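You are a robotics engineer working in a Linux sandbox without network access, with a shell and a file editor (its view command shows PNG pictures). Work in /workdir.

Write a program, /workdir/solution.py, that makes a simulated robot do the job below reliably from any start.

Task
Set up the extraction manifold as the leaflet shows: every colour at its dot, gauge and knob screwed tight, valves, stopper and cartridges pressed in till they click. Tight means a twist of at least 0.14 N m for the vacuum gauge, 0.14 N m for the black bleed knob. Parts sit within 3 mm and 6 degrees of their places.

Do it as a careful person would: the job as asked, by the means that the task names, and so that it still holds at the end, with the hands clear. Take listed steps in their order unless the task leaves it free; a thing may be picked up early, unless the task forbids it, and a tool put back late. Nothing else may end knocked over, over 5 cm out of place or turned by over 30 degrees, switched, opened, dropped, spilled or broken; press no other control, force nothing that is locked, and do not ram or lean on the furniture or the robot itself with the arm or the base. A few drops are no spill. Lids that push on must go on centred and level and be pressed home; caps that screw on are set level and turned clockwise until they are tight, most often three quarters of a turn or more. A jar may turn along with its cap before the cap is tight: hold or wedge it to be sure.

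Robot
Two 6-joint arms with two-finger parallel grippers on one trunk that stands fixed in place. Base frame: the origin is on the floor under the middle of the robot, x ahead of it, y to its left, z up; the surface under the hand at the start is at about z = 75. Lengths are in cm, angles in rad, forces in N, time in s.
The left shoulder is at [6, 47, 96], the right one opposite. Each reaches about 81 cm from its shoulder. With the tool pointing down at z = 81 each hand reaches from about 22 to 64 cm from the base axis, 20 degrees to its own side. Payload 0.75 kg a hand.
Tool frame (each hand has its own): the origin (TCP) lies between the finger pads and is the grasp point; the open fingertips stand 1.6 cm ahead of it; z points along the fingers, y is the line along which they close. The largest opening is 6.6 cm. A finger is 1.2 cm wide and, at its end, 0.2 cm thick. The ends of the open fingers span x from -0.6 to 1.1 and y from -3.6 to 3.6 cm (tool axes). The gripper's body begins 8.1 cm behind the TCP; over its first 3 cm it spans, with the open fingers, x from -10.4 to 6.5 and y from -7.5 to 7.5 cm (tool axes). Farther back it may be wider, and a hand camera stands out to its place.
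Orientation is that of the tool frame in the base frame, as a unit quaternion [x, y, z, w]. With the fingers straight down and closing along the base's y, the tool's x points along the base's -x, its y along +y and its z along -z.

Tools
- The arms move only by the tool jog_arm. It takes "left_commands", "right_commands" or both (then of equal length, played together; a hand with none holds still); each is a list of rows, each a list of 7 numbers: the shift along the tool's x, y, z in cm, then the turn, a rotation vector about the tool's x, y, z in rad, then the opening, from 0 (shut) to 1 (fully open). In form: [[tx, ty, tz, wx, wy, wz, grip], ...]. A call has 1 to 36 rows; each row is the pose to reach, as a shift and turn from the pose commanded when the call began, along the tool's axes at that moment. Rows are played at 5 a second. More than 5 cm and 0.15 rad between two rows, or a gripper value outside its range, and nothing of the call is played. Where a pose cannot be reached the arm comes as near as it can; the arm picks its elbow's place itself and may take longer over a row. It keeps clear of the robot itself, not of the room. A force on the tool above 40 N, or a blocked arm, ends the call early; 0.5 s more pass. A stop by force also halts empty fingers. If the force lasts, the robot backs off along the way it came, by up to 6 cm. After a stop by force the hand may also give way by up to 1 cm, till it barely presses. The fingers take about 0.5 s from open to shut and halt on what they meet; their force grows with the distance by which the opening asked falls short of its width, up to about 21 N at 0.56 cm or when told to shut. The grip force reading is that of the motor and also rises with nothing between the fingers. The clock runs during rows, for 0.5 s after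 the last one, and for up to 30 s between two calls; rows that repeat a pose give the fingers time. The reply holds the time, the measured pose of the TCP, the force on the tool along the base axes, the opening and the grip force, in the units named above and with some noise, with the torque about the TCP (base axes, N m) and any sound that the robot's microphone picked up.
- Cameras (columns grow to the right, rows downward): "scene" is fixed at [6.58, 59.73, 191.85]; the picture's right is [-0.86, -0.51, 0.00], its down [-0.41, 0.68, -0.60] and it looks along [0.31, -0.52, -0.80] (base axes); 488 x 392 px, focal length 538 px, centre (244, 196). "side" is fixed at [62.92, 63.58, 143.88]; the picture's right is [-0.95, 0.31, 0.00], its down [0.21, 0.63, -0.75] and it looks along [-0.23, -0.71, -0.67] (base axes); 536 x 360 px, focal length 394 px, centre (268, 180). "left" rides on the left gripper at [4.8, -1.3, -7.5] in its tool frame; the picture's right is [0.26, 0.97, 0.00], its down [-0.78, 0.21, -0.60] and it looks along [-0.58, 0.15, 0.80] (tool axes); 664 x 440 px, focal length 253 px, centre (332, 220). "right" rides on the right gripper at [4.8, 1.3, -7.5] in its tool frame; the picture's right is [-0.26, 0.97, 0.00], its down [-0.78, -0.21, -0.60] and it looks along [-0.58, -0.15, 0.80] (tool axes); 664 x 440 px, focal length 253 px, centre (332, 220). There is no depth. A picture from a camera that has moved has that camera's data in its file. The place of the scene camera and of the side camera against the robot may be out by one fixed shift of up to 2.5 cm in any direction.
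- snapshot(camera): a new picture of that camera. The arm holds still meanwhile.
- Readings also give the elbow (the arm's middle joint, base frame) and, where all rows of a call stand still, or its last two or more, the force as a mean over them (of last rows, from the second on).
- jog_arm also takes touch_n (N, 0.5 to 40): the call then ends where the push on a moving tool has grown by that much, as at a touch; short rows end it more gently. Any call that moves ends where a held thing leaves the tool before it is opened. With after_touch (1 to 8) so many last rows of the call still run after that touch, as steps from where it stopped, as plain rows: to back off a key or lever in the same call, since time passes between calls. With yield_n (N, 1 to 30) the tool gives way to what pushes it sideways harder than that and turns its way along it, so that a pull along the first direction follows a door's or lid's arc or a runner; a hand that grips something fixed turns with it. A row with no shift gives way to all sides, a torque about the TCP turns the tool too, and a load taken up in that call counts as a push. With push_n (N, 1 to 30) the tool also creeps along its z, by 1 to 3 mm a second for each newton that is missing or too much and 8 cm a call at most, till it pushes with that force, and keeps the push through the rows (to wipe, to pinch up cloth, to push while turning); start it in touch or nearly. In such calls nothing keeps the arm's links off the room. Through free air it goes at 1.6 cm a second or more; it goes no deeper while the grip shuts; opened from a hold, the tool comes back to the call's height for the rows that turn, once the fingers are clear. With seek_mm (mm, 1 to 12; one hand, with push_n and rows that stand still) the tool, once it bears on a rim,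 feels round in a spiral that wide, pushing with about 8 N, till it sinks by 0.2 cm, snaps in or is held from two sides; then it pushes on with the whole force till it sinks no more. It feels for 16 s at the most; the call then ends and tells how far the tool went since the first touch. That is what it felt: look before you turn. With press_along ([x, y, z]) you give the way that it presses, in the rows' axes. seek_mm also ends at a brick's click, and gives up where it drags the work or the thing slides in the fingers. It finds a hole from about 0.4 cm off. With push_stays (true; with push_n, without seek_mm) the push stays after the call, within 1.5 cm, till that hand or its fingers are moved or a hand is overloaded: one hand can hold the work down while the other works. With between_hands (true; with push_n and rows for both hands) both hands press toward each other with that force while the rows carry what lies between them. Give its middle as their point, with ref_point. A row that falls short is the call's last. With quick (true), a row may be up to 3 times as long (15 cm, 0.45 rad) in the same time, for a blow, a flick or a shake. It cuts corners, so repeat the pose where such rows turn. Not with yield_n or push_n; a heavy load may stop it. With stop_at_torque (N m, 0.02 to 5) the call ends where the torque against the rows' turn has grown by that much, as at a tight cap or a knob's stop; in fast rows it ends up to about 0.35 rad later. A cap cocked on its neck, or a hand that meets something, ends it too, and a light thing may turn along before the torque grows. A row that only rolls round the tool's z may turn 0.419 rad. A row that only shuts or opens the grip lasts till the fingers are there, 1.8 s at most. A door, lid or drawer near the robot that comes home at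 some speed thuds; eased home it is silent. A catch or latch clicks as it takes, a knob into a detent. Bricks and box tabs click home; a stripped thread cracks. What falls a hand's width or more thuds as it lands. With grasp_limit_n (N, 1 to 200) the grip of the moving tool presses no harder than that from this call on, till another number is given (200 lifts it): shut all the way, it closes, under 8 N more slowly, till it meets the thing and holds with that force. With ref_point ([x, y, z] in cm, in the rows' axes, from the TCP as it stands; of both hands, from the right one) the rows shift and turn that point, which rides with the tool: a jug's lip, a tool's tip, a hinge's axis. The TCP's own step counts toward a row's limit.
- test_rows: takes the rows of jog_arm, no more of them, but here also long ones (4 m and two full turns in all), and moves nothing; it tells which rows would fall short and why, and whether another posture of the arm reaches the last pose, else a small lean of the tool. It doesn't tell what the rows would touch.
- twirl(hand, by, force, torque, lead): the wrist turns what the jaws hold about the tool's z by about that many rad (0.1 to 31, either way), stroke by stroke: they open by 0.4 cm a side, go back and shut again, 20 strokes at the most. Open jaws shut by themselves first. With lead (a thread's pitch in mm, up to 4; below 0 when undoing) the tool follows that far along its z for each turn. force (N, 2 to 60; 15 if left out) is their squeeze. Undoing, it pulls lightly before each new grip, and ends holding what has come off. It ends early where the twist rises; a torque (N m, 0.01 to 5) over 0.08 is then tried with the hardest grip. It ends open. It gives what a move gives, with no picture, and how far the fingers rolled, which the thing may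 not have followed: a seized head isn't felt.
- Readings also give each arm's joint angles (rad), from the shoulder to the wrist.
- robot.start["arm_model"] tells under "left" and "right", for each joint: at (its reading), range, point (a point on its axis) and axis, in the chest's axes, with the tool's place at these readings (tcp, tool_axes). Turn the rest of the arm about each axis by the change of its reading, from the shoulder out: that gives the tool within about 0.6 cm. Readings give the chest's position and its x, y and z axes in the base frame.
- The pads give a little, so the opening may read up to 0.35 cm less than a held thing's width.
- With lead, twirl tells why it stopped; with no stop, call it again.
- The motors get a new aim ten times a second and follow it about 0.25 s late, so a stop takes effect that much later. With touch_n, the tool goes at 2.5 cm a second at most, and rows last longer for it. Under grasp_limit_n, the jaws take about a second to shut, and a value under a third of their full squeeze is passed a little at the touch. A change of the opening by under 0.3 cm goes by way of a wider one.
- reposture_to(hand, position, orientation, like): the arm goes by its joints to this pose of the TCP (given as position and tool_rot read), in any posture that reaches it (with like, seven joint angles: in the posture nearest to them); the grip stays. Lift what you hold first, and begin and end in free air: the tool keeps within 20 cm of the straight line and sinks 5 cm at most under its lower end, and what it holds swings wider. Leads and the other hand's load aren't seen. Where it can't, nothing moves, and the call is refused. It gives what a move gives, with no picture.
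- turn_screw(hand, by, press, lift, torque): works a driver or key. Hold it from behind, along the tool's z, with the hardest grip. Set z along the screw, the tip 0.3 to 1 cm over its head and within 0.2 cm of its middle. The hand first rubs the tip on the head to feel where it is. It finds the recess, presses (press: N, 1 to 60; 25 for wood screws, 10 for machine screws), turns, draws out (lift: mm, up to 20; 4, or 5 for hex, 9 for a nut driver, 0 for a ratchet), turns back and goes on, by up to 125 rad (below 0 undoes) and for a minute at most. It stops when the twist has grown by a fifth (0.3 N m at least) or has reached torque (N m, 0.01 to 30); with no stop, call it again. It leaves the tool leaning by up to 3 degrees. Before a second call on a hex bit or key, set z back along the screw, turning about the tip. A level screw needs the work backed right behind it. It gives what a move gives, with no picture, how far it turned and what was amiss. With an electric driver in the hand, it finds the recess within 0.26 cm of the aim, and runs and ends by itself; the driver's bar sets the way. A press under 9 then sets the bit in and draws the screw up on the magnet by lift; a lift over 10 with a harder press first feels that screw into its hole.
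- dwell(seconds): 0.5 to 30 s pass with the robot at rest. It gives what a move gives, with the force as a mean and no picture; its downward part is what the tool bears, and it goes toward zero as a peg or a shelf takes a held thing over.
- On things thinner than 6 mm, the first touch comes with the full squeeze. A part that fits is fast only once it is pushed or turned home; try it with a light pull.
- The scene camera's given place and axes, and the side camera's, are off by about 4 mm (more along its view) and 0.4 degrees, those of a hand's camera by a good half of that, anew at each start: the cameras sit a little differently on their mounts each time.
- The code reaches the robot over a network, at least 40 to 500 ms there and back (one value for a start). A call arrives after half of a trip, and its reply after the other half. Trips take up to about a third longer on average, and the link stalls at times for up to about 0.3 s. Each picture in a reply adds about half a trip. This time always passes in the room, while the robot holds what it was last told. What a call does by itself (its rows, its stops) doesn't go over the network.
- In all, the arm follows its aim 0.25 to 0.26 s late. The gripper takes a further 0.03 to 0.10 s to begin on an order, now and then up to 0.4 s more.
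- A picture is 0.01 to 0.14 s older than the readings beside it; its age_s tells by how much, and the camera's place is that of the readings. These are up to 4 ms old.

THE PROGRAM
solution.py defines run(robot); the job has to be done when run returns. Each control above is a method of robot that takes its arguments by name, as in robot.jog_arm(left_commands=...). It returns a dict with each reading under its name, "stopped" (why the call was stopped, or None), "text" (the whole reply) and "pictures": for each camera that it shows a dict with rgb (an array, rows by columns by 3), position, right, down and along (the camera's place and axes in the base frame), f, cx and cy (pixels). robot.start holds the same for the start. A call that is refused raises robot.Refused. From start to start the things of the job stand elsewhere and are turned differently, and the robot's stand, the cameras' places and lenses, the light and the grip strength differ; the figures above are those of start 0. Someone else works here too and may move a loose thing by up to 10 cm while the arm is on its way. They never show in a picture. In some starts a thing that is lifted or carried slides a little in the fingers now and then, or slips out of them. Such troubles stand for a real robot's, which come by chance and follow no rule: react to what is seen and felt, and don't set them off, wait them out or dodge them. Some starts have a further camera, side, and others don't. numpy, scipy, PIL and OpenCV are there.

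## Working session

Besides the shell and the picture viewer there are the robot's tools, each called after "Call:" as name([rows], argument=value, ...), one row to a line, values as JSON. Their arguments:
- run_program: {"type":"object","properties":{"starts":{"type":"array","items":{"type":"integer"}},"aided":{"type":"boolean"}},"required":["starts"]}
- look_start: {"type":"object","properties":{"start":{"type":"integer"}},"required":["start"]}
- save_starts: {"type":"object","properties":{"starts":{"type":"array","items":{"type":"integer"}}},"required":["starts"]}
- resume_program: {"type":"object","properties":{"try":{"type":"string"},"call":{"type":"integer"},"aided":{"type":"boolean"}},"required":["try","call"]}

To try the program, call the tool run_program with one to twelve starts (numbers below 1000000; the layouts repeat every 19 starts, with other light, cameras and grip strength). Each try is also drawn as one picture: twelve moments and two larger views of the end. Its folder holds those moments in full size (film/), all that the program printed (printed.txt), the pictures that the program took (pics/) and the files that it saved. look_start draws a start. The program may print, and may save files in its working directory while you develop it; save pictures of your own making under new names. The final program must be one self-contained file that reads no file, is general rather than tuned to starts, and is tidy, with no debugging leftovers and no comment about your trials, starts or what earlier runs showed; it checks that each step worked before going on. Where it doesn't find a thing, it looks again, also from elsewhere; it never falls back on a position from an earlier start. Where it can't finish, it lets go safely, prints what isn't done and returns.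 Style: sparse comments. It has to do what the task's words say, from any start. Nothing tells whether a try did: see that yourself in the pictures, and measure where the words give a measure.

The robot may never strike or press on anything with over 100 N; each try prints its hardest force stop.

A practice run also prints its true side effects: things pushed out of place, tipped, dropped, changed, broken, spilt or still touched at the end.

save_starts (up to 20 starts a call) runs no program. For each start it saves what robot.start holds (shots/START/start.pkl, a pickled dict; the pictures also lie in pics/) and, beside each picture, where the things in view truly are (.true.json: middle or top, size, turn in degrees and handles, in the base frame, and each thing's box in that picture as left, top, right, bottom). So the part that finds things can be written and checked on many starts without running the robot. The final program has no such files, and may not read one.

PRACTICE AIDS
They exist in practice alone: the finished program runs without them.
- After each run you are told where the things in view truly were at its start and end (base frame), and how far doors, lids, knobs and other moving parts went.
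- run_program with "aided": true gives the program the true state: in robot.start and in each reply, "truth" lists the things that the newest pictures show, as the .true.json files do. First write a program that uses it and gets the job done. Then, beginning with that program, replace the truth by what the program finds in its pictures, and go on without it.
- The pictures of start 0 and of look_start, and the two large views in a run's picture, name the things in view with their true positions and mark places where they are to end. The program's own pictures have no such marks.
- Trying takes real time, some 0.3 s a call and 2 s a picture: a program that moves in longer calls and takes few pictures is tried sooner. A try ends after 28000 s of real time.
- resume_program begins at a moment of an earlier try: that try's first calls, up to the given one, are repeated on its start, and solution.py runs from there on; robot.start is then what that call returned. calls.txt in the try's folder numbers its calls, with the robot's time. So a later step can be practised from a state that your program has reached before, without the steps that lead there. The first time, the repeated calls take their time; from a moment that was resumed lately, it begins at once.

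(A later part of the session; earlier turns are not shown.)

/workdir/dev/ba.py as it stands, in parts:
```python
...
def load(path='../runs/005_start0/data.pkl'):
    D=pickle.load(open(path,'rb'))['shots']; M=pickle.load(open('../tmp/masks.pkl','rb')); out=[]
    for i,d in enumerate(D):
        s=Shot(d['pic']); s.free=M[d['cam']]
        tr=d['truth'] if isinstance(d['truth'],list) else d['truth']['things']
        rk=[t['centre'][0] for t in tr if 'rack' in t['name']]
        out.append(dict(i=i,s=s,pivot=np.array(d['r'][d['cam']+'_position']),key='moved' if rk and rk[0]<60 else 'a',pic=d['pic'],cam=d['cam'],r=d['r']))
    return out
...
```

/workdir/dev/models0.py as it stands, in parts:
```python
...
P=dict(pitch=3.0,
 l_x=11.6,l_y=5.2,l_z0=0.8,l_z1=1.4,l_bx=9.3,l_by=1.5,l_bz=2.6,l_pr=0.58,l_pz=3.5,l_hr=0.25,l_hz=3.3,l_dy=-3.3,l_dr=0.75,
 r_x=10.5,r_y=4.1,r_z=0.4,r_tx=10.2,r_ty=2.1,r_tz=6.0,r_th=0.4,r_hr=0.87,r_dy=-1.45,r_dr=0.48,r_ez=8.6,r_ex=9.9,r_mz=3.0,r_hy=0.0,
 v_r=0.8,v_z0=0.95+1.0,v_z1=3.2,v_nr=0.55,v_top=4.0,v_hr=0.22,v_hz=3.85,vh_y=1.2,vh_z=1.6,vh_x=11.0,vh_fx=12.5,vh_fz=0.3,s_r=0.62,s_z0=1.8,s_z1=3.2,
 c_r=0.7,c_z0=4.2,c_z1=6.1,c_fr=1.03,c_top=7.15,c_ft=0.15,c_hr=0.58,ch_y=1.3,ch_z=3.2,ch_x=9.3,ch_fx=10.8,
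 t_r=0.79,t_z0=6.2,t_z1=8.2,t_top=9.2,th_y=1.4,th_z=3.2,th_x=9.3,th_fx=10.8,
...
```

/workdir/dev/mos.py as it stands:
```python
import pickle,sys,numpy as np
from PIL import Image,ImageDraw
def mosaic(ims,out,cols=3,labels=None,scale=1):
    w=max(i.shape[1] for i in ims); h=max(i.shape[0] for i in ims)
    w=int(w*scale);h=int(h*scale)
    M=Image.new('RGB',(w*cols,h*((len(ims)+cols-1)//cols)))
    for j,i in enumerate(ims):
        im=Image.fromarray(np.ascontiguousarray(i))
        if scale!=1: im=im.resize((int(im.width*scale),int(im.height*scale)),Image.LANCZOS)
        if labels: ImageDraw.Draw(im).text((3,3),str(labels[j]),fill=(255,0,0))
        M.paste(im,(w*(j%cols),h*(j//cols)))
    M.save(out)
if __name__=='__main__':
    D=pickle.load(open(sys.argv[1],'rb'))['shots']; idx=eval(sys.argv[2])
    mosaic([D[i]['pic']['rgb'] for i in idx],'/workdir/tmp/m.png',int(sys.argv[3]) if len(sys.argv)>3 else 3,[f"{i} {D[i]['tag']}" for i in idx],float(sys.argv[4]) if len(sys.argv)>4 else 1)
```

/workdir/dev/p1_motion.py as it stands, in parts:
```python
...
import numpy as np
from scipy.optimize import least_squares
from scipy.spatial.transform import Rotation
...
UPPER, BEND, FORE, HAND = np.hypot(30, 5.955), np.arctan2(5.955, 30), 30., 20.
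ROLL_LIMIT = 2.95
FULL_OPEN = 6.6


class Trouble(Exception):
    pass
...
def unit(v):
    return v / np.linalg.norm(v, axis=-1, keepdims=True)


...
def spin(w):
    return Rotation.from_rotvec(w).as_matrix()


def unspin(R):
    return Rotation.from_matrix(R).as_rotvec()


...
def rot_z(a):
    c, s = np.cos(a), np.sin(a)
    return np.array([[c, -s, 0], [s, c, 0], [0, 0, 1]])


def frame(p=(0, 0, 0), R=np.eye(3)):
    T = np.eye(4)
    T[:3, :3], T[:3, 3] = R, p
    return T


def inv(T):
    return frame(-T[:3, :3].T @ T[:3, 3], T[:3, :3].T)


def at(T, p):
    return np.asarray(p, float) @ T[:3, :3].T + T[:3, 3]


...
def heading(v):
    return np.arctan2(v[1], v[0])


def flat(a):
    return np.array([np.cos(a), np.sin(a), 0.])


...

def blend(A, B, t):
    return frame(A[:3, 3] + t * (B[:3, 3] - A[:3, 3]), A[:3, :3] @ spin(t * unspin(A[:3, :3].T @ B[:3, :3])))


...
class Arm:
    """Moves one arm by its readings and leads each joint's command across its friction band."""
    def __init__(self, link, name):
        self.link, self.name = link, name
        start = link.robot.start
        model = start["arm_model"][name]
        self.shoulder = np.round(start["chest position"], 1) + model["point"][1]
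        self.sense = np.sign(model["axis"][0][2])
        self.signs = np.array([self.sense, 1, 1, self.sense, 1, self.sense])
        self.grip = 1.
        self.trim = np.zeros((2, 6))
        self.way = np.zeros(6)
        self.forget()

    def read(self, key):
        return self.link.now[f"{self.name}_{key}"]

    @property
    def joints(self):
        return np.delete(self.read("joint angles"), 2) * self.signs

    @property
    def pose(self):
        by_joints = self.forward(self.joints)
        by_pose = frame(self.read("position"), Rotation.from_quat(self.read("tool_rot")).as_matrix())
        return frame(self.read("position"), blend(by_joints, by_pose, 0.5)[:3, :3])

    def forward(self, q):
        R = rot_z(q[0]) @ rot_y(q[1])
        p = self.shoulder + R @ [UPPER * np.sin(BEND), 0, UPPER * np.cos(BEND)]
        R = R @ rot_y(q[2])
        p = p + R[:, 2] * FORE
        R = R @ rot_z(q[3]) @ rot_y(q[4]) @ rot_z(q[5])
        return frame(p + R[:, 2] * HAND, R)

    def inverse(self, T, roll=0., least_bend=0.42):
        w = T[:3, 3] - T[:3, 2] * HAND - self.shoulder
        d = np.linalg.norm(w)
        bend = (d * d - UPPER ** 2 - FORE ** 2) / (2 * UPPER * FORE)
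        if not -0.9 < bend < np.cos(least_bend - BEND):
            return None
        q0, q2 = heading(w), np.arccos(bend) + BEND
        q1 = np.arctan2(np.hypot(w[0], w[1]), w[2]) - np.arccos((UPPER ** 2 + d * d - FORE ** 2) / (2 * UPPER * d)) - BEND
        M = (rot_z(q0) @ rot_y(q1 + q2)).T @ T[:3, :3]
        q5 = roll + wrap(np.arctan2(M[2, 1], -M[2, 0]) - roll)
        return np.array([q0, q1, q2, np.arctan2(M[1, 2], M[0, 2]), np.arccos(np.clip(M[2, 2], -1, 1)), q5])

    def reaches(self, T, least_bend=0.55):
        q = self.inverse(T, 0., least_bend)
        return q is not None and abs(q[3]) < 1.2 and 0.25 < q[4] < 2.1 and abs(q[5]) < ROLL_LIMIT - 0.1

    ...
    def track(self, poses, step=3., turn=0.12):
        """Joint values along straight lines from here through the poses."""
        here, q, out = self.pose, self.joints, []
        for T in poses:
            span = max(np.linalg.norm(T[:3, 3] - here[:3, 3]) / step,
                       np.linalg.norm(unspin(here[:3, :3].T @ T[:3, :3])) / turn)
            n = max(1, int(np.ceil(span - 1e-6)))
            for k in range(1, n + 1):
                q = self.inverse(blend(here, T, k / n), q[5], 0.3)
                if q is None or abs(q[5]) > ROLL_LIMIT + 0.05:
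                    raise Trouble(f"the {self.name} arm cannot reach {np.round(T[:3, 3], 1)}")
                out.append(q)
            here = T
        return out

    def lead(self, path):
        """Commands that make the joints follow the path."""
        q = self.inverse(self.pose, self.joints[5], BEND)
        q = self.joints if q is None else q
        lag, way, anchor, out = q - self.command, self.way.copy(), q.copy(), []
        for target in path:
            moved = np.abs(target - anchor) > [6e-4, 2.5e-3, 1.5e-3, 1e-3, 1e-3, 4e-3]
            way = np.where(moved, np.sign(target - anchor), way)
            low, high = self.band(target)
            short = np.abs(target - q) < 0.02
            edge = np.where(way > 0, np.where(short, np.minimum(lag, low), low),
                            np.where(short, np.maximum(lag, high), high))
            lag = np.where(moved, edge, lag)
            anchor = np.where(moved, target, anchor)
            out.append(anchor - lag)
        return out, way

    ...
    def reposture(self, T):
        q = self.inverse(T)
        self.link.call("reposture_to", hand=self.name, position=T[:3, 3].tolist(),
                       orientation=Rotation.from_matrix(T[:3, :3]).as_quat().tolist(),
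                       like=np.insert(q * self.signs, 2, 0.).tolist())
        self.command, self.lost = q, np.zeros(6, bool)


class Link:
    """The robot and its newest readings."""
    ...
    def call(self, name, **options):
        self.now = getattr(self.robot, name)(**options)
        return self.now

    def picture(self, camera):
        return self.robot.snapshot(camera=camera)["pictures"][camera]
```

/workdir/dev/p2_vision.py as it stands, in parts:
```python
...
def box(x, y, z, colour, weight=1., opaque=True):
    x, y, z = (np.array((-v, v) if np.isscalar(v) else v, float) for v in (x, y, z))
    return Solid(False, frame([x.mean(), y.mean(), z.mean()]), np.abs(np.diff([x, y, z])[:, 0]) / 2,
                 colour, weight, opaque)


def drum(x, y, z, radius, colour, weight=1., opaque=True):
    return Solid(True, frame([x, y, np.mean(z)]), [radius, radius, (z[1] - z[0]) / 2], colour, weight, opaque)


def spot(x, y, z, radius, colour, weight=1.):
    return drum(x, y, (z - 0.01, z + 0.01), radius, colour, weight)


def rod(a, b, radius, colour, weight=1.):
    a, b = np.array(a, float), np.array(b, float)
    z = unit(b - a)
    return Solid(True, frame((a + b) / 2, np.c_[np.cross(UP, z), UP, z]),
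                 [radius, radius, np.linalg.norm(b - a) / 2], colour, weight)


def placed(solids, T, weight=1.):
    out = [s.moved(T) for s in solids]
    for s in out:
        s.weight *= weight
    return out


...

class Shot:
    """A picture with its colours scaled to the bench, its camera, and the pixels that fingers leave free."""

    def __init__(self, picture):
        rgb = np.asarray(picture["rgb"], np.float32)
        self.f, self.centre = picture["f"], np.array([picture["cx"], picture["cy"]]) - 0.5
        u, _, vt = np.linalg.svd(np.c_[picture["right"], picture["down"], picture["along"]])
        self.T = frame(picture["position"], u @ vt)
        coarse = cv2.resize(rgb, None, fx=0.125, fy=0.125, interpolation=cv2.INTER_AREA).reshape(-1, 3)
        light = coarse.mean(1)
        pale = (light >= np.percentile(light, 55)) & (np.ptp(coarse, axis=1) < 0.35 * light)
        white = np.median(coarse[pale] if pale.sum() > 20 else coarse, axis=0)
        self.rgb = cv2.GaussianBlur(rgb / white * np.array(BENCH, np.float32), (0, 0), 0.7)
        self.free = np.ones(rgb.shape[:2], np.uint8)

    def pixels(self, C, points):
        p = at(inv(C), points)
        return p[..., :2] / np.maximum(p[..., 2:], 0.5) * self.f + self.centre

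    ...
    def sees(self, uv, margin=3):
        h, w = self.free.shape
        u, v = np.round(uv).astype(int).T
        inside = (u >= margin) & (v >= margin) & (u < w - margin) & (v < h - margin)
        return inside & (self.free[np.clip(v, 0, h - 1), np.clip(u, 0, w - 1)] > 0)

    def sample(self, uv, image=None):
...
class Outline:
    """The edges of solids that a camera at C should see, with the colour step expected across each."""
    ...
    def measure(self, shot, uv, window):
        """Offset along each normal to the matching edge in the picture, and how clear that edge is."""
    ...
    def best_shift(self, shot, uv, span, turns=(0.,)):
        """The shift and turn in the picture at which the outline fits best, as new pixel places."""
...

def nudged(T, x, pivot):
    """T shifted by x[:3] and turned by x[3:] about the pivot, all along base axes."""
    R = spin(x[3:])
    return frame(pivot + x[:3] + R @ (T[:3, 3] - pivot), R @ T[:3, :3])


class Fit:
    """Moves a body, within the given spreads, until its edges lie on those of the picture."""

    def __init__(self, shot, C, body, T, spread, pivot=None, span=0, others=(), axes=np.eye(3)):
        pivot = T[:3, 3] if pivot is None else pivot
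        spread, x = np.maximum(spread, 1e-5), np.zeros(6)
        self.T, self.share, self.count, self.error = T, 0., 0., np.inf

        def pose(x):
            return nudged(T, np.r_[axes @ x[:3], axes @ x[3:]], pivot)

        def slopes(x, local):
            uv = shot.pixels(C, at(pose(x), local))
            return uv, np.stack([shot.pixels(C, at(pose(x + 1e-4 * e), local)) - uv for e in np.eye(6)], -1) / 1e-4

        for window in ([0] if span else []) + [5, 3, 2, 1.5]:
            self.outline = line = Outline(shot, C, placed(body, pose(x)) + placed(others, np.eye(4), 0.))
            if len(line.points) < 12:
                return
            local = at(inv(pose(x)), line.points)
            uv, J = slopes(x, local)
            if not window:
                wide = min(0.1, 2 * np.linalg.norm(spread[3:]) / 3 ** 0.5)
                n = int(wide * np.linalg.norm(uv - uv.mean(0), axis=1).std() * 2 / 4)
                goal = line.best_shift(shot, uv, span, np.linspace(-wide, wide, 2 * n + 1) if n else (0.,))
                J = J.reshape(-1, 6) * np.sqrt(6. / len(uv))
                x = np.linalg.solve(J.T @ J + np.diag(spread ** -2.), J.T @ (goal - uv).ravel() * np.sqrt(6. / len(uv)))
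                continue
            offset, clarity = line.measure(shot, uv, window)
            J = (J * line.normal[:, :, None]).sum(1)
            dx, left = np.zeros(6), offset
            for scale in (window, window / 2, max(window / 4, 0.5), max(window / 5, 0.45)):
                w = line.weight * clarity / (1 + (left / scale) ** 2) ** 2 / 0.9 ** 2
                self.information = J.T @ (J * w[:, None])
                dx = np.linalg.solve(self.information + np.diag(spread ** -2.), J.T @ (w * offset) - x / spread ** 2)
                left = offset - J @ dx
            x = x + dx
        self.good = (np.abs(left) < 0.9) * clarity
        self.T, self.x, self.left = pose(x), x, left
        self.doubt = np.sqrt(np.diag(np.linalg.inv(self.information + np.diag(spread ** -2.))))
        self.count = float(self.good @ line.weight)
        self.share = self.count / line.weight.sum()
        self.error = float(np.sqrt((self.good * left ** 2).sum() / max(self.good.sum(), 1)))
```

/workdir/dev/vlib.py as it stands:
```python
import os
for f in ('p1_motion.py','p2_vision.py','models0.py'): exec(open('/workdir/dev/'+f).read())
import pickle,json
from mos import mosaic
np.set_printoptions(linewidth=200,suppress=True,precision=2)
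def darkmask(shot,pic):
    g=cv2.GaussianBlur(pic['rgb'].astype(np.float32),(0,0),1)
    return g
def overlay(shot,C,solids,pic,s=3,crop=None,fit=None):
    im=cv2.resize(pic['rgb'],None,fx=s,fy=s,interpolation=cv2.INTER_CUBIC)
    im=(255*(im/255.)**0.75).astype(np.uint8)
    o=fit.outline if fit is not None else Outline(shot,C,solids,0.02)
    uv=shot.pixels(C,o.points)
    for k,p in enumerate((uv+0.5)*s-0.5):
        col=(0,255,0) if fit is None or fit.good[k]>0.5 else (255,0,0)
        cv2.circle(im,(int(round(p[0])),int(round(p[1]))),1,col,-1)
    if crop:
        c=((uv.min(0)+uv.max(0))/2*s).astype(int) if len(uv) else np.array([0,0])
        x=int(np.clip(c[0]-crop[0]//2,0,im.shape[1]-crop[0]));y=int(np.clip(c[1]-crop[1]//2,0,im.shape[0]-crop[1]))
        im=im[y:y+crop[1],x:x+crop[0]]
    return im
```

View /workdir/tmp/m.png

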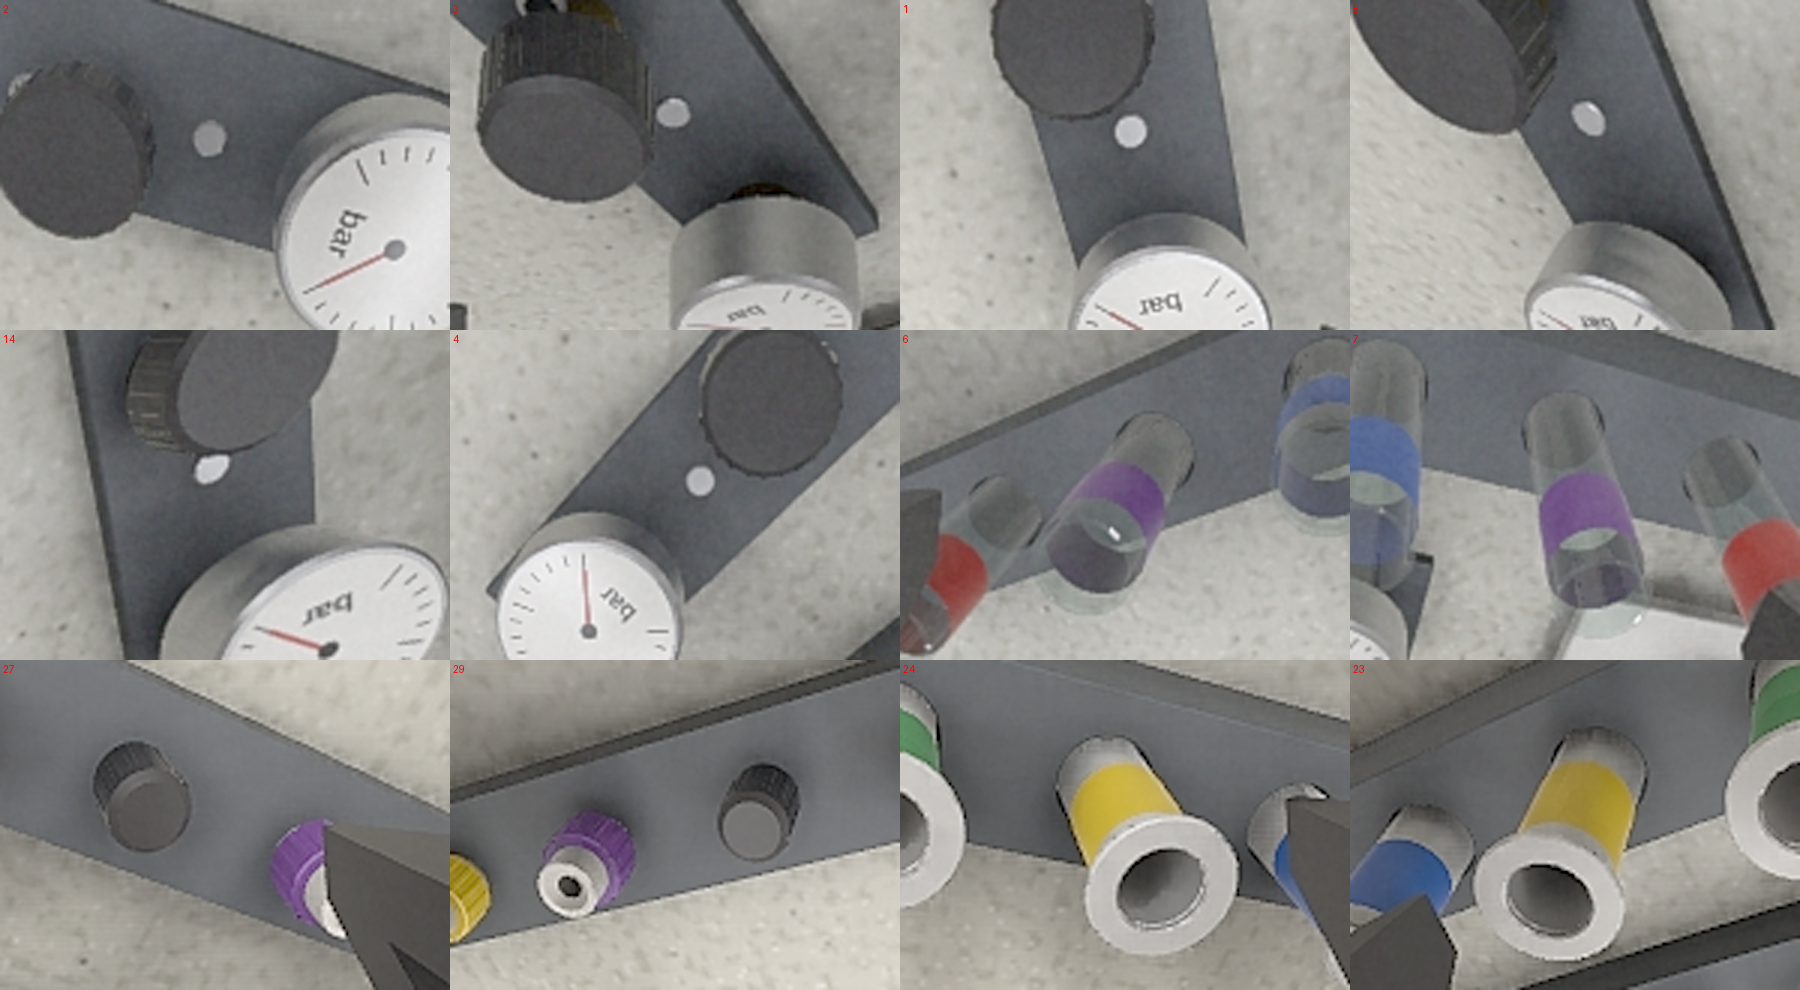

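```bash
cd /workdir/dev
python3 - <<'EOF'
s=open('p1_motion.py').read()
s=s.replace('''def blend(A, B, t):''','''def nudged(T, x, pivot):
    """T shifted by x[:3] and turned by x[3:] about the pivot, all along base axes."""
    R = spin(x[3:])
    return frame(pivot + x[:3] + R @ (T[:3, 3] - pivot), R @ T[:3, :3])


def nudge(A, B, pivot):
    """The shift and turn about the pivot that take A to B."""
    D = B @ inv(A)
    return np.r_[at(D, pivot) - pivot, unspin(D[:3, :3])]


def blend(A, B, t):''')
s=s.replace('''        self.grip = 1.
        self.trim''','''        self.grip = 1.
        self.errors = np.zeros(len(ERROR_SPREAD))
        self.trim''')
s=s.replace('''FULL_OPEN = 6.6
''','''FULL_OPEN = 6.6
# What sets a hand off from its readings: joint offsets, passing joint errors, sag, shoulder place, camera mount.
ERROR_SPREAD = np.repeat([0.02, 0.04, 0.0008, 0.002, 0.008, 0.2, 0.004, 0.25, 0.005], [3, 3, 3, 3, 3, 3, 3, 3, 3])
''')
s=s.replace('''    @property
    def pose(self):
        by_joints''','''    @property
    def reading(self):
        by_joints''')
s=s.replace('''    def forward(self, q):''','''    @property
    def pose(self):
        return self.skew(self.joints) @ self.reading

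    def skew(self, q, errors=None):
        """The motion that takes the hand from where it is read to where it is."""
        e = self.errors if errors is None else errors
        hand, fore = 0.24 * np.sin(q[1] + q[2] + q[4]), 0.6 * np.sin(q[1] + q[2])
        sag = np.array([0, e[12] * (0.6 * np.sin(q[1] + BEND) + fore + hand), e[13] * (fore + hand), 0, e[14] * 4 * hand, 0])
        return nudged(self.forward(q + e[:6] + e[6:12] + sag), e[15:21], self.shoulder) @ inv(self.forward(q))

    def camera(self, given, errors=None):
        e = self.errors if errors is None else errors
        return self.skew(self.joints, e) @ given @ frame(e[21:24], spin(e[24:]))

    def solve(self, T, roll=0., least_bend=0.3):
        """Joint readings at which the hand truly is at T, or None."""
        q = self.inverse(T, roll, BEND)
        q = self.joints if q is None else q
        for _ in range(2):
            q = self.inverse(inv(self.skew(q)) @ T, roll, least_bend)
            if q is None:
                break
        return q

    def forward(self, q):''')
s=s.replace("q = self.inverse(T, 0., least_bend)\n        return q is not None","q = self.solve(T, 0., least_bend)\n        return q is not None")
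s=s.replace("q = self.inverse(blend(here, T, k / n), q[5], 0.3)","q = self.solve(blend(here, T, k / n), q[5])")
s=s.replace("q = self.inverse(self.pose, self.joints[5], BEND)","q = self.inverse(self.reading, self.joints[5], BEND)")
s=s.replace('''        q = self.inverse(T)
        self.link.call("reposture_to"''','''        q = self.solve(T)
        T = self.forward(q)
        self.link.call("reposture_to"''')
open('p1_motion.py','w').write(s)

s=open('p2_vision.py').read()
a=s.index('def nudged'); s=s[:a]+'''class Fit:
    """Moves a body, within a covariance about the pivot, until its edges lie on those of the picture."""

    def __init__(self, shot, C, body, T, covariance, pivot, others=(), widest=30):
        prior, x = np.linalg.inv(covariance + 1e-10 * np.eye(6)), np.zeros(6)
        others = placed(others, np.eye(4), 0.)
        self.T, self.pivot, self.share, self.count, self.expected = T, pivot, 0., 0., 0.

        def outline():
            line = Outline(shot, C, placed(body, nudged(T, x, pivot)) + others)
            local = at(inv(nudged(T, x, pivot)), line.points)
            uv = [shot.pixels(C, at(nudged(T, x + dx, pivot), local)) for dx in np.r_[np.eye(6) * 1e-4, np.zeros((1, 6))]]
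            return line, uv[6], np.stack([(p - uv[6]) * 1e4 for p in uv[:6]], -1)

        line, uv, J = outline()
        if len(uv) < 12:
            return
        span = 2.5 * np.sqrt(np.median(np.einsum("nij,jk,nik->n", J, covariance, J)))
        if span > 5:
            wide = min(0.1, 2 * np.sqrt(C[:3, 2] @ covariance[3:, 3:] @ C[:3, 2]))
            n = int(wide * np.linalg.norm(uv - uv.mean(0), axis=1).max() / 4)
            goal = line.best_shift(shot, uv, int(min(span, widest)), np.linspace(-wide, wide, 2 * n + 1) if n else (0.,))
            J, w = J.reshape(-1, 6), 3. / len(uv)
            x = np.linalg.solve(w * J.T @ J + prior, w * J.T @ (goal - uv).ravel())
        for window in (5, 3, 2, 1.5):
            line, uv, J = outline()
            if len(uv) < 12:
                return
            offset, clarity = line.measure(shot, uv, window)
            J = (J * line.normal[:, :, None]).sum(1)
            left = offset
            for scale in (window, window / 2, max(window / 4, 0.5), max(window / 5, 0.45)):
                w = line.weight * clarity / (1 + (left / scale) ** 2) ** 2 / 0.9 ** 2
                self.information = J.T @ (J * w[:, None])
                dx = np.linalg.solve(self.information + prior, J.T @ (w * offset) - prior @ x)
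                left = offset - J @ dx
            x = x + dx
        self.outline, self.good = line, (np.abs(left) < 0.9) * clarity
        self.T, self.x, self.pull = nudged(T, x, pivot), x, (self.information + prior) @ x
        self.covariance = np.linalg.inv(self.information + prior)
        self.count, self.expected = float(self.good @ line.weight), float(line.weight.sum())
        self.share = self.count / self.expected
'''
s=s.replace('''    def pixels(self, C, points):''','''    def hide_fingers(self, camera_in_tool, opening):
        for side in (1, -1):
            for piece in FINGER:
                uv = self.pixels(camera_in_tool, (piece + [0, opening / 2, 0]) * [1, side, 1])
                cv2.fillConvexPoly(self.free, cv2.convexHull(np.clip(uv, -3000, 3000).astype(np.int32)), 0)
        self.free = cv2.erode(self.free, np.ones((9, 9), np.uint8))

    def likeness(self, kind):
        """From -1 to 1, how much each pixel looks like a kind of surface."""
        if kind not in self.maps:
            rgb = cv2.GaussianBlur(self.rgb, (0, 0), 2.5) if kind in ("glass", "bare") else self.rgb
            light, tint = rgb.mean(2), (rgb[..., 1] - rgb[..., 0]) / (rgb[..., 1] + rgb[..., 0] + 0.02)
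            if kind == "colour":
                like = np.max([self.likeness(c) for c in COLOURS], 0) / 2 + 0.5
            elif kind == "black":
                like = ramp(rgb.max(2), 0.45, 0.33)
            elif kind == "pale":
                like = ramp(rgb.min(2), 0.3, 0.42)
            elif kind == "glass":
                like = ramp(tint, 0.015, 0.035) * ramp(light, 0.25, 0.35)
            elif kind == "bare":
                like = ramp(tint, 0.035, 0.015)
            else:
                hue, want = rgb / (light[..., None] + 0.03), np.divide(PAINT[kind], np.mean(PAINT[kind]) + 0.03)
                hue, want = hue - hue.mean(2, keepdims=True), want - want.mean()
                along = hue @ unit(want)
                like = ramp(along / (np.linalg.norm(hue, axis=2) + 1e-6), 0.85, 0.94) * ramp(along / np.linalg.norm(want), 0.2, 0.45)
            self.maps[kind] = (2 * like - 1).astype(np.float32)
        return self.maps[kind]

    def pixels(self, C, points):''')
s=s.replace('''        self.free = np.ones(rgb.shape[:2], np.uint8)
''','''        self.free = np.ones(rgb.shape[:2], np.uint8)
        self.maps = {}
''')
s=s.replace('''class Shot:''','''def ramp(value, nought, one):
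    return np.clip((value - nought) / (one - nought), 0, 1)


class Shot:''')
open('p2_vision.py','w').write(s)
EOF
cat > p3_models.py <<'EOF'


# ---------------------------------------------------------------- the things of the job

BENCH, WHITE, STEEL, SLATE = (0.72, 0.72, 0.70), (0.76, 0.75, 0.76), (0.58, 0.58, 0.6), (0.21, 0.23, 0.27)
PAINT = {"red": (0.62, 0.15, 0.14), "yellow": (0.72, 0.58, 0.16), "green": (0.17, 0.45, 0.22),
         "blue": (0.15, 0.28, 0.6), "purple": (0.4, 0.19, 0.53), "black": (0.14, 0.14, 0.14), "brass": (0.62, 0.45, 0.15)}
COLOURS = ["red", "yellow", "green", "blue", "purple"]
DOTS = dict(zip(COLOURS + ["black"], (np.arange(6) - 2.5) * 3.2))
PORTS = {"knob": -15.7, "gauge": 16.5}
STUD_TOP, SOCKET_TOP, RACK_TOP, RIM = 8.04, 3.47, 6.56, 10.95

FINGER = [
    np.array([[x, y, 1.8] for x in (-0.2, 0.78) for y in (0.03, 0.2)]
             + [[x, y, -6] for x in (-3.1, 2.4) for y in (0.95, 3.1)]),
    np.array([[1.8 + 1.05 * np.cos(a), y, -5.05 + 1.05 * np.sin(a)] for a in np.arange(12) / 1.91 for y in (0.85, 2.75)]
             + [[x, y, z] for x, z in ((-3.1, -6), (-3.1, -7.5), (1.4, -7.5)) for y in (0.95, 3.)])]


class Part:
    """A round part with its origin at its lower end. It rests on a thing or in a hand."""

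    def __init__(self, kind, colour=None):
        self.kind, self.colour = kind, colour
        self.name = f"{colour} {kind}" if colour else kind
        self.home, self.place = None, np.eye(4)
        paint, plastic = np.array(PAINT[colour or "black"]), (0.66, 0.66, 0.66)
        self.body = {
            "tube": [drum(0, 0, (6.16, 7.95), 0.8, paint * 0.85)],
            "valve": [drum(0, 0, (1.22, 2.36), 0.81, paint), drum(0, 0, (2.36, 3.17), 0.58, WHITE),
                      spot(0, 0, 3.17, 0.21, (0.3, 0.3, 0.3), 0.3)],
            "stopper": [drum(0, 0, (0.8, 2.31), 0.7, paint)],
            "cartridge": [drum(0, 0, (1.2, 3.92), 0.79, plastic), drum(0, 0, (3.92, 5.9), 0.79, paint),
                          drum(0, 0, (5.9, 6.6), 0.79, plastic), drum(0, 0, (6.6, 6.68), 1.05, (0.7, 0.7, 0.7)),
                          spot(0, 0, 6.68, 0.62, (0.35, 0.35, 0.35))],
            "gauge": [drum(0, 0, (0, 1.42), 0.7, PAINT["brass"], 0.), drum(0, 0, (1.42, 3.28), 2.1, (0.5, 0.5, 0.5)),
                      spot(0, 0, 3.28, 1.93, (0.85, 0.85, 0.87))],
            "knob": [drum(0, 0, (0, 1.21), 0.7, PAINT["brass"], 0.), drum(0, 0, (1.21, 2.39), 1.4, paint)],
        }[kind]

    def rest(self, home, place):
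        if self.home is not None:
            self.home.parts.remove(self)
        self.home, self.place = home, place
        if home is not None:
            home.parts.append(self)


class Thing:
    """Something that stands level: its solids, the surfaces by which it is searched for, and its outer size."""

    def __init__(self, name, body, probes, size, loose=False, slots=(), band=0., seat=0.):
        self.name, self.body, self.probes, self.size, self.loose = name, body, probes, size, loose
        self.slots, self.band, self.seat = slots, band, seat
        self.level, self.known, self.parts = 0., False, []

    @property
    def solids(self):
        return self.body + [s for part in self.parts for s in placed(part.body, part.place)]


def make_chamber():
    brass, z = PAINT["brass"], 6.13
    body = [box(11.27, 4.89, (0.45, RIM), (0.78, 0.86, 0.84), 0.6, False),
            rod([PORTS["knob"], 0.86, z], [PORTS["knob"], 3., z], 0.38, brass, 0.3)]
    body += [drum(a * 9.8, b * 3.6, (0, 0.32), 0.68, (0.33, 0.33, 0.33)) for a in (1, -1) for b in (1, -1)]
    body += [rod([x, -4.9, 1.85], [x, -4.88, 1.85], 0.46, np.array(PAINT[c]) * 0.6 + 0.18) for c, x in DOTS.items()]
    probes = [(PORTS["knob"], 2., z, "brass", 1)]
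    for x in PORTS.values():
        s = np.sign(x)
        body += [box((x - 0.86, x + 0.86), 0.86, (z - 0.97, z + 0.97), brass), drum(x, 0, (z + 0.97, STUD_TOP), 0.39, brass),
                 rod([s * 11.77, 0, z], [x - s * 0.86, 0, z], 0.49, brass), rod([s * 11.27, 0, z], [s * 11.77, 0, z], 0.8, brass, 0)]
        probes += [(x, 0, z, "brass", 3), (s * 13.2, 0, z, "brass", 2)]
    probes += [(x, y, z, "glass", 0.7) for x in (-9, -3, 3, 9) for y in (-3, 3)]
    return Thing("chamber", body, probes, (11.3, 4.9, RIM), True)


def make_rack():
    body = [box(10.5, 4.1, (0, 0.34), WHITE, 0.5)]
    body += [box(9.87, 1.87, (z - 0.4, z), WHITE, 0.5) for z in (2.3, RACK_TOP)]
    body += [box((s * 9.87, s * 10.24), 1.87, (0.34, 8.56), WHITE, 0.5) for s in (1, -1)]
    for c, x in DOTS.items():
        body += [spot(x, -1.45, RACK_TOP, 0.43, PAINT[c]), spot(x, 0, RACK_TOP, 0.87, (0.45, 0.44, 0.44))]
    return Thing("rack", body, [(DOTS[c], -1.45, RACK_TOP, c, 1) for c in COLOURS], (10.5, 4.1, 8.6), True)


def make_lid():
    body = [box(11.6, 5.2, (0, 1.47), WHITE, 0.5), box(9.93, 1.45, (1.47, 2.67), WHITE, 0.5)]
    for c, x in DOTS.items():
        body += [spot(x, -3.2, 1.47, 0.68, PAINT[c]), drum(x, 0, (2.67, SOCKET_TOP), 0.61, STEEL),
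                 spot(x, 0, SOCKET_TOP, 0.4, PAINT["black"])]
    return Thing("lid", body, [(x, -3.2, 1.47, c, 1) for c, x in DOTS.items()], (11.6, 5.2, 3.5), True)


def make_holder(name, count, half, top, band, seat, height):
    slots = (np.arange(count) - (count - 1) / 2) * 3.8
    body = [box(half, 1.6, (0.3, top), SLATE), box(half + 1.2, 1.6, (0, 0.3), SLATE)]
    probes = [(x, 0, band, "colour", 1.5) for x in slots] + [(x, 0, 0.3, "black", 1) for x in np.linspace(-half, half, 7)]
    probes += [(s * (half + 3), 0, 0.3, "pale", 1) for s in (1, -1)]
    return Thing(name, body, probes, (half + 1.2, 1.6, height), False, slots, band, seat)


def make_stand():
    probes = [(x, y, 0.5, "black", 0.6) for x in (-5, -3, -1) for y in (-1, 1)] + [(3.5, 0, 3.8, "pale", 2), (-3.2, 0, 2.9, "black", 2)]
    probes += [(x, y, 0.5, "pale", 0.5) for x, y in ((-8, 0), (-4, 3.6), (-4, -3.6), (0, 3.6), (0, -3.6))]
    probes += [(x, y, 0.5, "black", 0.6) for x in (1, 5.3) for y in (-1.4, 1.4)]
    return Thing("stand", [box(6., 2., (0, 0.5), SLATE)], probes, (6., 2., 3.8), False, (), 0., 0.5)
EOF
cat > p4_world.py <<'EOF'


# ---------------------------------------------------------------- where things are

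class World:
    """One Kalman filter over the arms' errors, the bench's height and the places of the things."""

    def __init__(self, link, arms):
        self.link, self.arms = link, arms
        self.chamber, self.rack, self.lid, self.stand = make_chamber(), make_rack(), make_lid(), make_stand()
        self.tubes = make_holder("tube holder", 5, 9.28, 3.3, 7.45, 0.4, 9.2)
        self.valves = make_holder("valve holder", 6, 11.2, 1.55, 2.7, 0.8, 4.)
        self.cartridges = make_holder("cartridge holder", 5, 9.28, 3.1, 5.3, 0.4, 7.1)
        self.things = [self.lid, self.rack, self.valves, self.cartridges, self.tubes, self.stand, self.chamber]
        self.parts = {}
        spread = np.r_[1., ERROR_SPREAD, ERROR_SPREAD, np.ones(3 * len(self.things))]
        self.x, self.P = np.r_[75., np.zeros(len(spread) - 1)], np.diag(spread ** 2)
        n = len(ERROR_SPREAD)
        self.index = {arm: 1 + k * n + np.arange(n) for k, arm in enumerate(arms)}
        self.index.update({thing: 1 + 2 * n + 3 * k + np.arange(3) for k, thing in enumerate(self.things)})
        self.last_joints = {arm: arm.joints for arm in arms}

    @property
    def bench(self):
        return self.x[0]

    def pose(self, thing, x=None):
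        x = self.x if x is None else x
        a, b, yaw = x[self.index[thing]]
        return frame([a, b, x[0] + thing.level], rot_z(yaw))

    def where(self, part):
        return self.pose(part.home) @ part.place

    def put(self, thing, T, shift=1., turn=0.1):
        i = self.index[thing]
        self.x[i] = [*T[:2, 3], heading(T[:2, 0])]
        self.P[i, :] = self.P[:, i] = 0
        self.P[i, i] = np.square([shift, shift, turn])
        thing.known = True

    def loosen(self, thing, shift, turn):
        i = self.index[thing]
        self.P[i, i] += np.square([shift, shift, turn])

    def scenery(self, *without):
        """All known solids in the base frame, those in the hands too."""
        out = [s for arm in self.arms if arm.load is not None and arm.load not in without
               for s in placed(arm.load.body, arm.pose @ arm.hold)]
        for thing in self.things:
            if thing.known and thing not in without:
                own = thing.body + [s for p in thing.parts if p not in without for s in placed(p.body, p.place)]
                out += placed(own, self.pose(thing))
        return out

    def snap(self, arm):
        shot = Shot(self.link.picture(arm.name))
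        shot.hide_fingers(inv(arm.pose) @ arm.camera(shot.T), arm.read("opening"))
        kept = np.exp(-0.02 - np.linalg.norm((arm.joints - self.last_joints[arm]) * [1, 1, 1, 1, 1, 0.3]) / 0.4)
        self.last_joints[arm], i = arm.joints, self.index[arm][6:12]
        self.x[i] *= kept
        self.P[i, :] *= kept
        self.P[:, i] *= kept
        self.P[i, i] += (1 - kept ** 2) * ERROR_SPREAD[6:12] ** 2
        arm.errors = self.x[self.index[arm]]
        return shot

    def slopes(self, arm, shot, thing, pivot):
        """How the thing would seem to move before the camera with each value of the state."""
        C, T = arm.camera(shot.T), self.pose(thing)
        H = np.zeros((6, len(self.x)))
        for i in [0, *self.index[arm], *self.index[thing]]:
            x = self.x.copy()
            x[i] += 1e-4
            H[:, i] = nudge(T, C @ inv(arm.camera(shot.T, x[self.index[arm]])) @ self.pose(thing, x), pivot) * 1e4
        return H

    def match(self, arm, shot, thing, widest=30):
        T = self.pose(thing)
        pivot = at(T, [0, 0, thing.size[2] / 2])
        H = self.slopes(arm, shot, thing, pivot)
        fit = Fit(shot, arm.camera(shot.T), thing.solids, T, 2 * (H @ self.P @ H.T + MODEL_NOISE), pivot,
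                  self.scenery(thing), widest)
        fit.H = H
        return fit

    def absorb(self, arm, fit):
        soften = np.linalg.inv(np.eye(6) + fit.information @ (MODEL_NOISE + fit.H @ self.P @ fit.H.T))
        gain = self.P @ fit.H.T @ soften
        self.x = self.x + gain @ fit.pull
        self.P = self.P - gain @ fit.information @ fit.H @ self.P
        self.P = (self.P + self.P.T) / 2
        for each in self.arms:
            each.errors = self.x[self.index[each]]

    def sight(self, arm, shot, thing):
        """Updates a thing from a picture, searching the whole picture where it is not in its place."""
        if thing.known:
            if thing.loose:
                self.loosen(thing, 0.1, 0.01)
            fit = self.match(arm, shot, thing)
            if fit.share > 0.55 and fit.count > 25:
                self.absorb(arm, fit)
                return True
            if not thing.loose:
                return False
        return self.search(arm, shot, thing)

    def search(self, arm, shot, thing):
        before, best = (self.x.copy(), self.P.copy(), thing.known), None
        fresh = not thing.loose
        for T in guesses(shot, arm.camera(shot.T), thing.probes, self.bench + thing.level, thing is self.chamber):
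            if any(o.known and o is not thing and o.level == thing.level and
                   np.linalg.norm(self.pose(o)[:2, 3] - T[:2, 3]) < 4 for o in self.things if not o.loose):
                continue
            self.put(thing, T, 0.5, 0.04)
            self.x, self.P = self.x.copy(), self.P.copy()
            if fresh and not self.stock(arm, shot, thing):
                continue
            fit = self.match(arm, shot, thing, 10)
            if fit.share > 0.55 and fit.count > 40 and (best is None or fit.count * fit.share > best[0].count * best[0].share):
                best = fit, T, [(p, p.place) for p in thing.parts]
        self.x, self.P, thing.known = before
        if fresh:
            self.unstock(thing)
        if best is None:
            return False
        fit, T, parts = best
        self.put(thing, T, 3., 0.3)
        for part, place in parts:
            part.rest(thing, place)
            self.parts[part.name] = part
        fit.H = self.slopes(arm, shot, thing, fit.pivot)
        self.absorb(arm, fit)
        return True

    def unstock(self, thing):
        for part in list(thing.parts):
            part.rest(None, part.place)

    def stock(self, arm, shot, thing):
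        """Reads which part stands in each place of a holder. False unless the set is complete."""
        self.unstock(thing)
        if thing is self.stand:
            for kind, x in (("knob", -3.2), ("gauge", 3.5)):
                Part(kind).rest(thing, frame([x, 0, thing.seat]))
            return True
        T, C = self.match(arm, shot, thing, 10).T, arm.camera(shot.T)
        names = list(DOTS)[:len(thing.slots)]
        votes = np.zeros((len(names), len(names)))
        for k, x in enumerate(thing.slots):
            middle = at(T, [x, 0, thing.band])
            ring = [middle + 0.7 * flat(heading(C[:2, 3] - middle[:2]) + a) + [0, 0, z] for a in (-0.7, 0, 0.7) for z in (-0.3, 0, 0.3)]
            uv = shot.pixels(C, np.array(ring))
            if shot.sees(uv).mean() < 0.6:
                return False
            votes[k] = [shot.sample(uv, shot.likeness(c)).mean() * (0.3 if c == "black" else 1) for c in names]
        slots, picks = linear_sum_assignment(-votes)
        for k, c in zip(slots, picks):
            kind = thing.name.split()[0]
            part = Part("stopper") if names[c] == "black" else Part(kind, names[c])
            part.rest(thing, frame([thing.slots[k], 0, thing.seat]))
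        return votes[slots, picks].min() > -0.25


def guesses(shot, C, probes, level, two_ways=False, cell=0.4):
    """Likely level poses of a thing: where most of its probes fall on surfaces of their kind."""
    xs, ys = np.arange(4, 92, cell), np.arange(-72, 60, cell)
    grid = np.stack(np.meshgrid(xs, ys, indexing="ij"), -1).reshape(-1, 2)
    maps = {}
    for _, _, z, kind, _ in probes:
        if (z, kind) not in maps:
            points = np.c_[grid, np.full(len(grid), level + z)]
            uv, to = shot.pixels(C, points), points - C[:3, 3]
            seen = shot.sees(uv) & (to @ C[:3, 2] > 3) & (np.linalg.norm(to, axis=1) < -2.2 * to[:, 2])
            image = (shot.sample(uv, shot.likeness(kind)) * seen - ~seen * 0.2).astype(np.float32).reshape(len(xs), len(ys))
            maps[z, kind] = cv2.GaussianBlur(cv2.dilate(image, np.ones((3, 3))), (0, 0), 0.8)
    edge = int(18 / cell)
    nx, ny = len(xs) - 2 * edge, len(ys) - 2 * edge
    turns = np.radians(np.arange(0, 360, 3))
    score = np.zeros((len(turns), nx, ny), np.float32)
    for k, turn in enumerate(turns):
        for x, y, z, kind, weight in probes:
            i, j = np.round(rot_z(turn)[:2, :2] @ [x, y] / cell).astype(int) + edge
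            score[k] += weight * maps[z, kind][i:i + nx, j:j + ny]
    out, least = [], 0.2 * sum(p[4] for p in probes)
    while len(out) < 4 and score.max() > least:
        least = max(least, 0.6 * score.max())
        k, i, j = np.unravel_index(score.argmax(), score.shape)
        out.append(frame([xs[i + edge], ys[j + edge], level], rot_z(turns[k])))
        score[np.arange(k - 5, k + 6) % len(turns), max(i - 5, 0):i + 6, max(j - 5, 0):j + 6] = -np.inf
    if two_ways and out:
        out.append(out[0] @ frame([0.8, 0, 0], rot_z(np.pi)))
    return out
EOF
python3 - <<'EOF'
s=open('/workdir/dev/p1_motion.py').read()
s=s.replace("from scipy.optimize import least_squares","from scipy.optimize import least_squares, linear_sum_assignment")
s=s.replace("        self.grip = 1.\n","        self.grip, self.load, self.hold = 1., None, np.eye(4)\n")
open('/workdir/dev/p1_motion.py','w').write(s)
s=open('/workdir/dev/p4_world.py').read()
s=s.replace("class World:","MODEL_NOISE = np.diag(np.repeat([0.03, 0.003], 3) ** 2)\n\n\nclass World:")
open('/workdir/dev/p4_world.py','w').write(s)
s=open('/workdir/dev/vlib.py').read()
s=s.replace("('p1_motion.py','p2_vision.py','models0.py')","('p1_motion.py','p2_vision.py','p3_models.py','p4_world.py')")
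s=s.replace("exec(open('/workdir/dev/'+f).read())","exec(compile(open('/workdir/dev/'+f).read(),f,'exec'))")
s+='''
class Replay:
    def __init__(s,start): s.start=start
    def snapshot(s,camera): return {'pictures':{camera:s.pic}}
def setup(k):
    rob=Replay(pickle.load(open(f'/workdir/shots/{k%19}/start.pkl','rb'))); L=Link(rob); arms=[Arm(L,'left'),Arm(L,'right')]
    return rob,L,{a.name:a for a in arms},World(L,arms)
'''
open('/workdir/dev/vlib.py','w').write(s)
EOF
cat > t1.py <<'EOF'
from vlib import *
import time
D=pickle.load(open('../runs/005_start0/data.pkl','rb'))['shots']
rob,L,A,W=setup(0)
for i in [0,22,5,9,26,14,30,18,34,2,3,4,23,24,25,38,12,31]:
    d=D[i]; L.now=d['r']; rob.pic=d['pic']; a=A[d['cam']]; t=time.time()
    s=W.snap(a); o=[]
    for th in W.things:
        k=th.known
        if W.sight(a,s,th): o.append(('' if k else '+')+th.name[:5])
    print(i,o,round(time.time()-t,1),np.degrees(a.errors[:6]),a.errors[21:24],W.bench.round(2))
for th in W.things: print(th.name,W.x[W.index[th]]*[1,1,57.3],[p.name for p in th.parts])
EOF
python3 t1.py
```

```text
0 ['+lid', '+chamb'] 1.3 [ 0.18 -0.18 -0.11 -3.64 -0.59  0.81] [ 0.01 -0.01 -0.  ] 75.06
22 ['+stand'] 1.1 [ 0.   -0.78 -0.42  0.19  0.11  0.05] [ 0.    0.02 -0.04] 74.69
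5 ['lid'] 0.8 [ 0.12  0.03 -0.03 -3.58 -0.89  1.19] [ 0.05 -0.05  0.  ] 74.71
9 ['lid'] 0.7 [ 0.03  0.19 -0.26 -3.59 -0.98  0.74] [ 0.07 -0.07 -0.05] 74.6
26 [] 1.0 [ 0.   -0.73 -0.4   0.2   0.07  0.05] [ 0.    0.02 -0.03] 74.6
14 ['lid', 'chamb'] 0.8 [ 0.04 -0.07  0.01 -3.35 -0.89  0.54] [ 0.1  -0.14 -0.11] 74.7
30 ['+rack'] 1.0 [-0.01 -0.64 -0.41  0.31  1.93 -0.34] [-0.04 -0.03 -0.17] 74.37
18 ['lid', 'rack', '+valve', 'chamb'] 0.9 [ 0.94  0.    0.19 -3.31 -1.24  0.44] [ 0.1  -0.12 -0.11] 74.51
34 ['lid', 'valve', 'chamb'] 0.6 [ 0.81 -2.45 -0.3   1.11  3.5  -1.12] [-0.43  0.02 -0.21] 76.55
2 ['lid', 'rack', 'chamb'] 0.7 [ 0.55 -1.5  -0.33 -3.81  0.32  0.96] [-0.06 -0.06 -0.19] 76.5
3 ['lid'] 0.7 [ 0.48 -1.48 -0.11 -3.43 -0.05  0.75] [-0.11 -0.11 -0.25] 76.31
4 ['lid'] 0.9 [ 0.49 -1.48 -0.11 -3.45 -0.08  0.79] [-0.07 -0.15 -0.27] 76.29
23 ['lid'] 0.7 [ 0.86 -2.76  0.58  0.09  2.72 -0.83] [-0.24 -0.02 -0.2 ] 76.25
24 [] 0.8 [ 0.86 -2.76  0.58  0.09  2.72 -0.83] [-0.24 -0.02 -0.2 ] 76.25
25 [] 0.9 [ 0.86 -2.76  0.58  0.09  2.72 -0.83] [-0.24 -0.02 -0.2 ] 76.25
38 ['lid', 'rack', 'valve', '+tube ', 'chamb'] 1.0 [ 0.68 -2.17  2.28  0.44  0.25 -1.39] [-0.33  0.38 -0.3 ] 75.53
12 ['lid'] 0.5 [ 0.69 -0.58 -0.24 -3.43 -0.6   0.87] [-0.06 -0.2  -0.2 ] 75.54
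31 ['rack'] 0.7 [ 0.73 -1.84  1.84  0.42  0.3  -1.52] [-0.56  0.61 -0.17] 75.45
lid [ 65.15  10.96 -90.88] []
rack [ 57.8  -12.76  86.4 ] []
valve holder [  57.81  -34.36 -180.51] ['blue valve', 'yellow valve', 'purple valve', 'stopper', 'red valve', 'green valve']
cartridge holder [0. 0. 0.] []
tube holder [57.01 28.04 -0.82] ['yellow tube', 'blue tube', 'purple tube', 'red tube', 'green tube']
stand [ 62.5  -40.49  -0.63] ['knob', 'gauge']
chamber [37.17 -6.7  59.36] []
```

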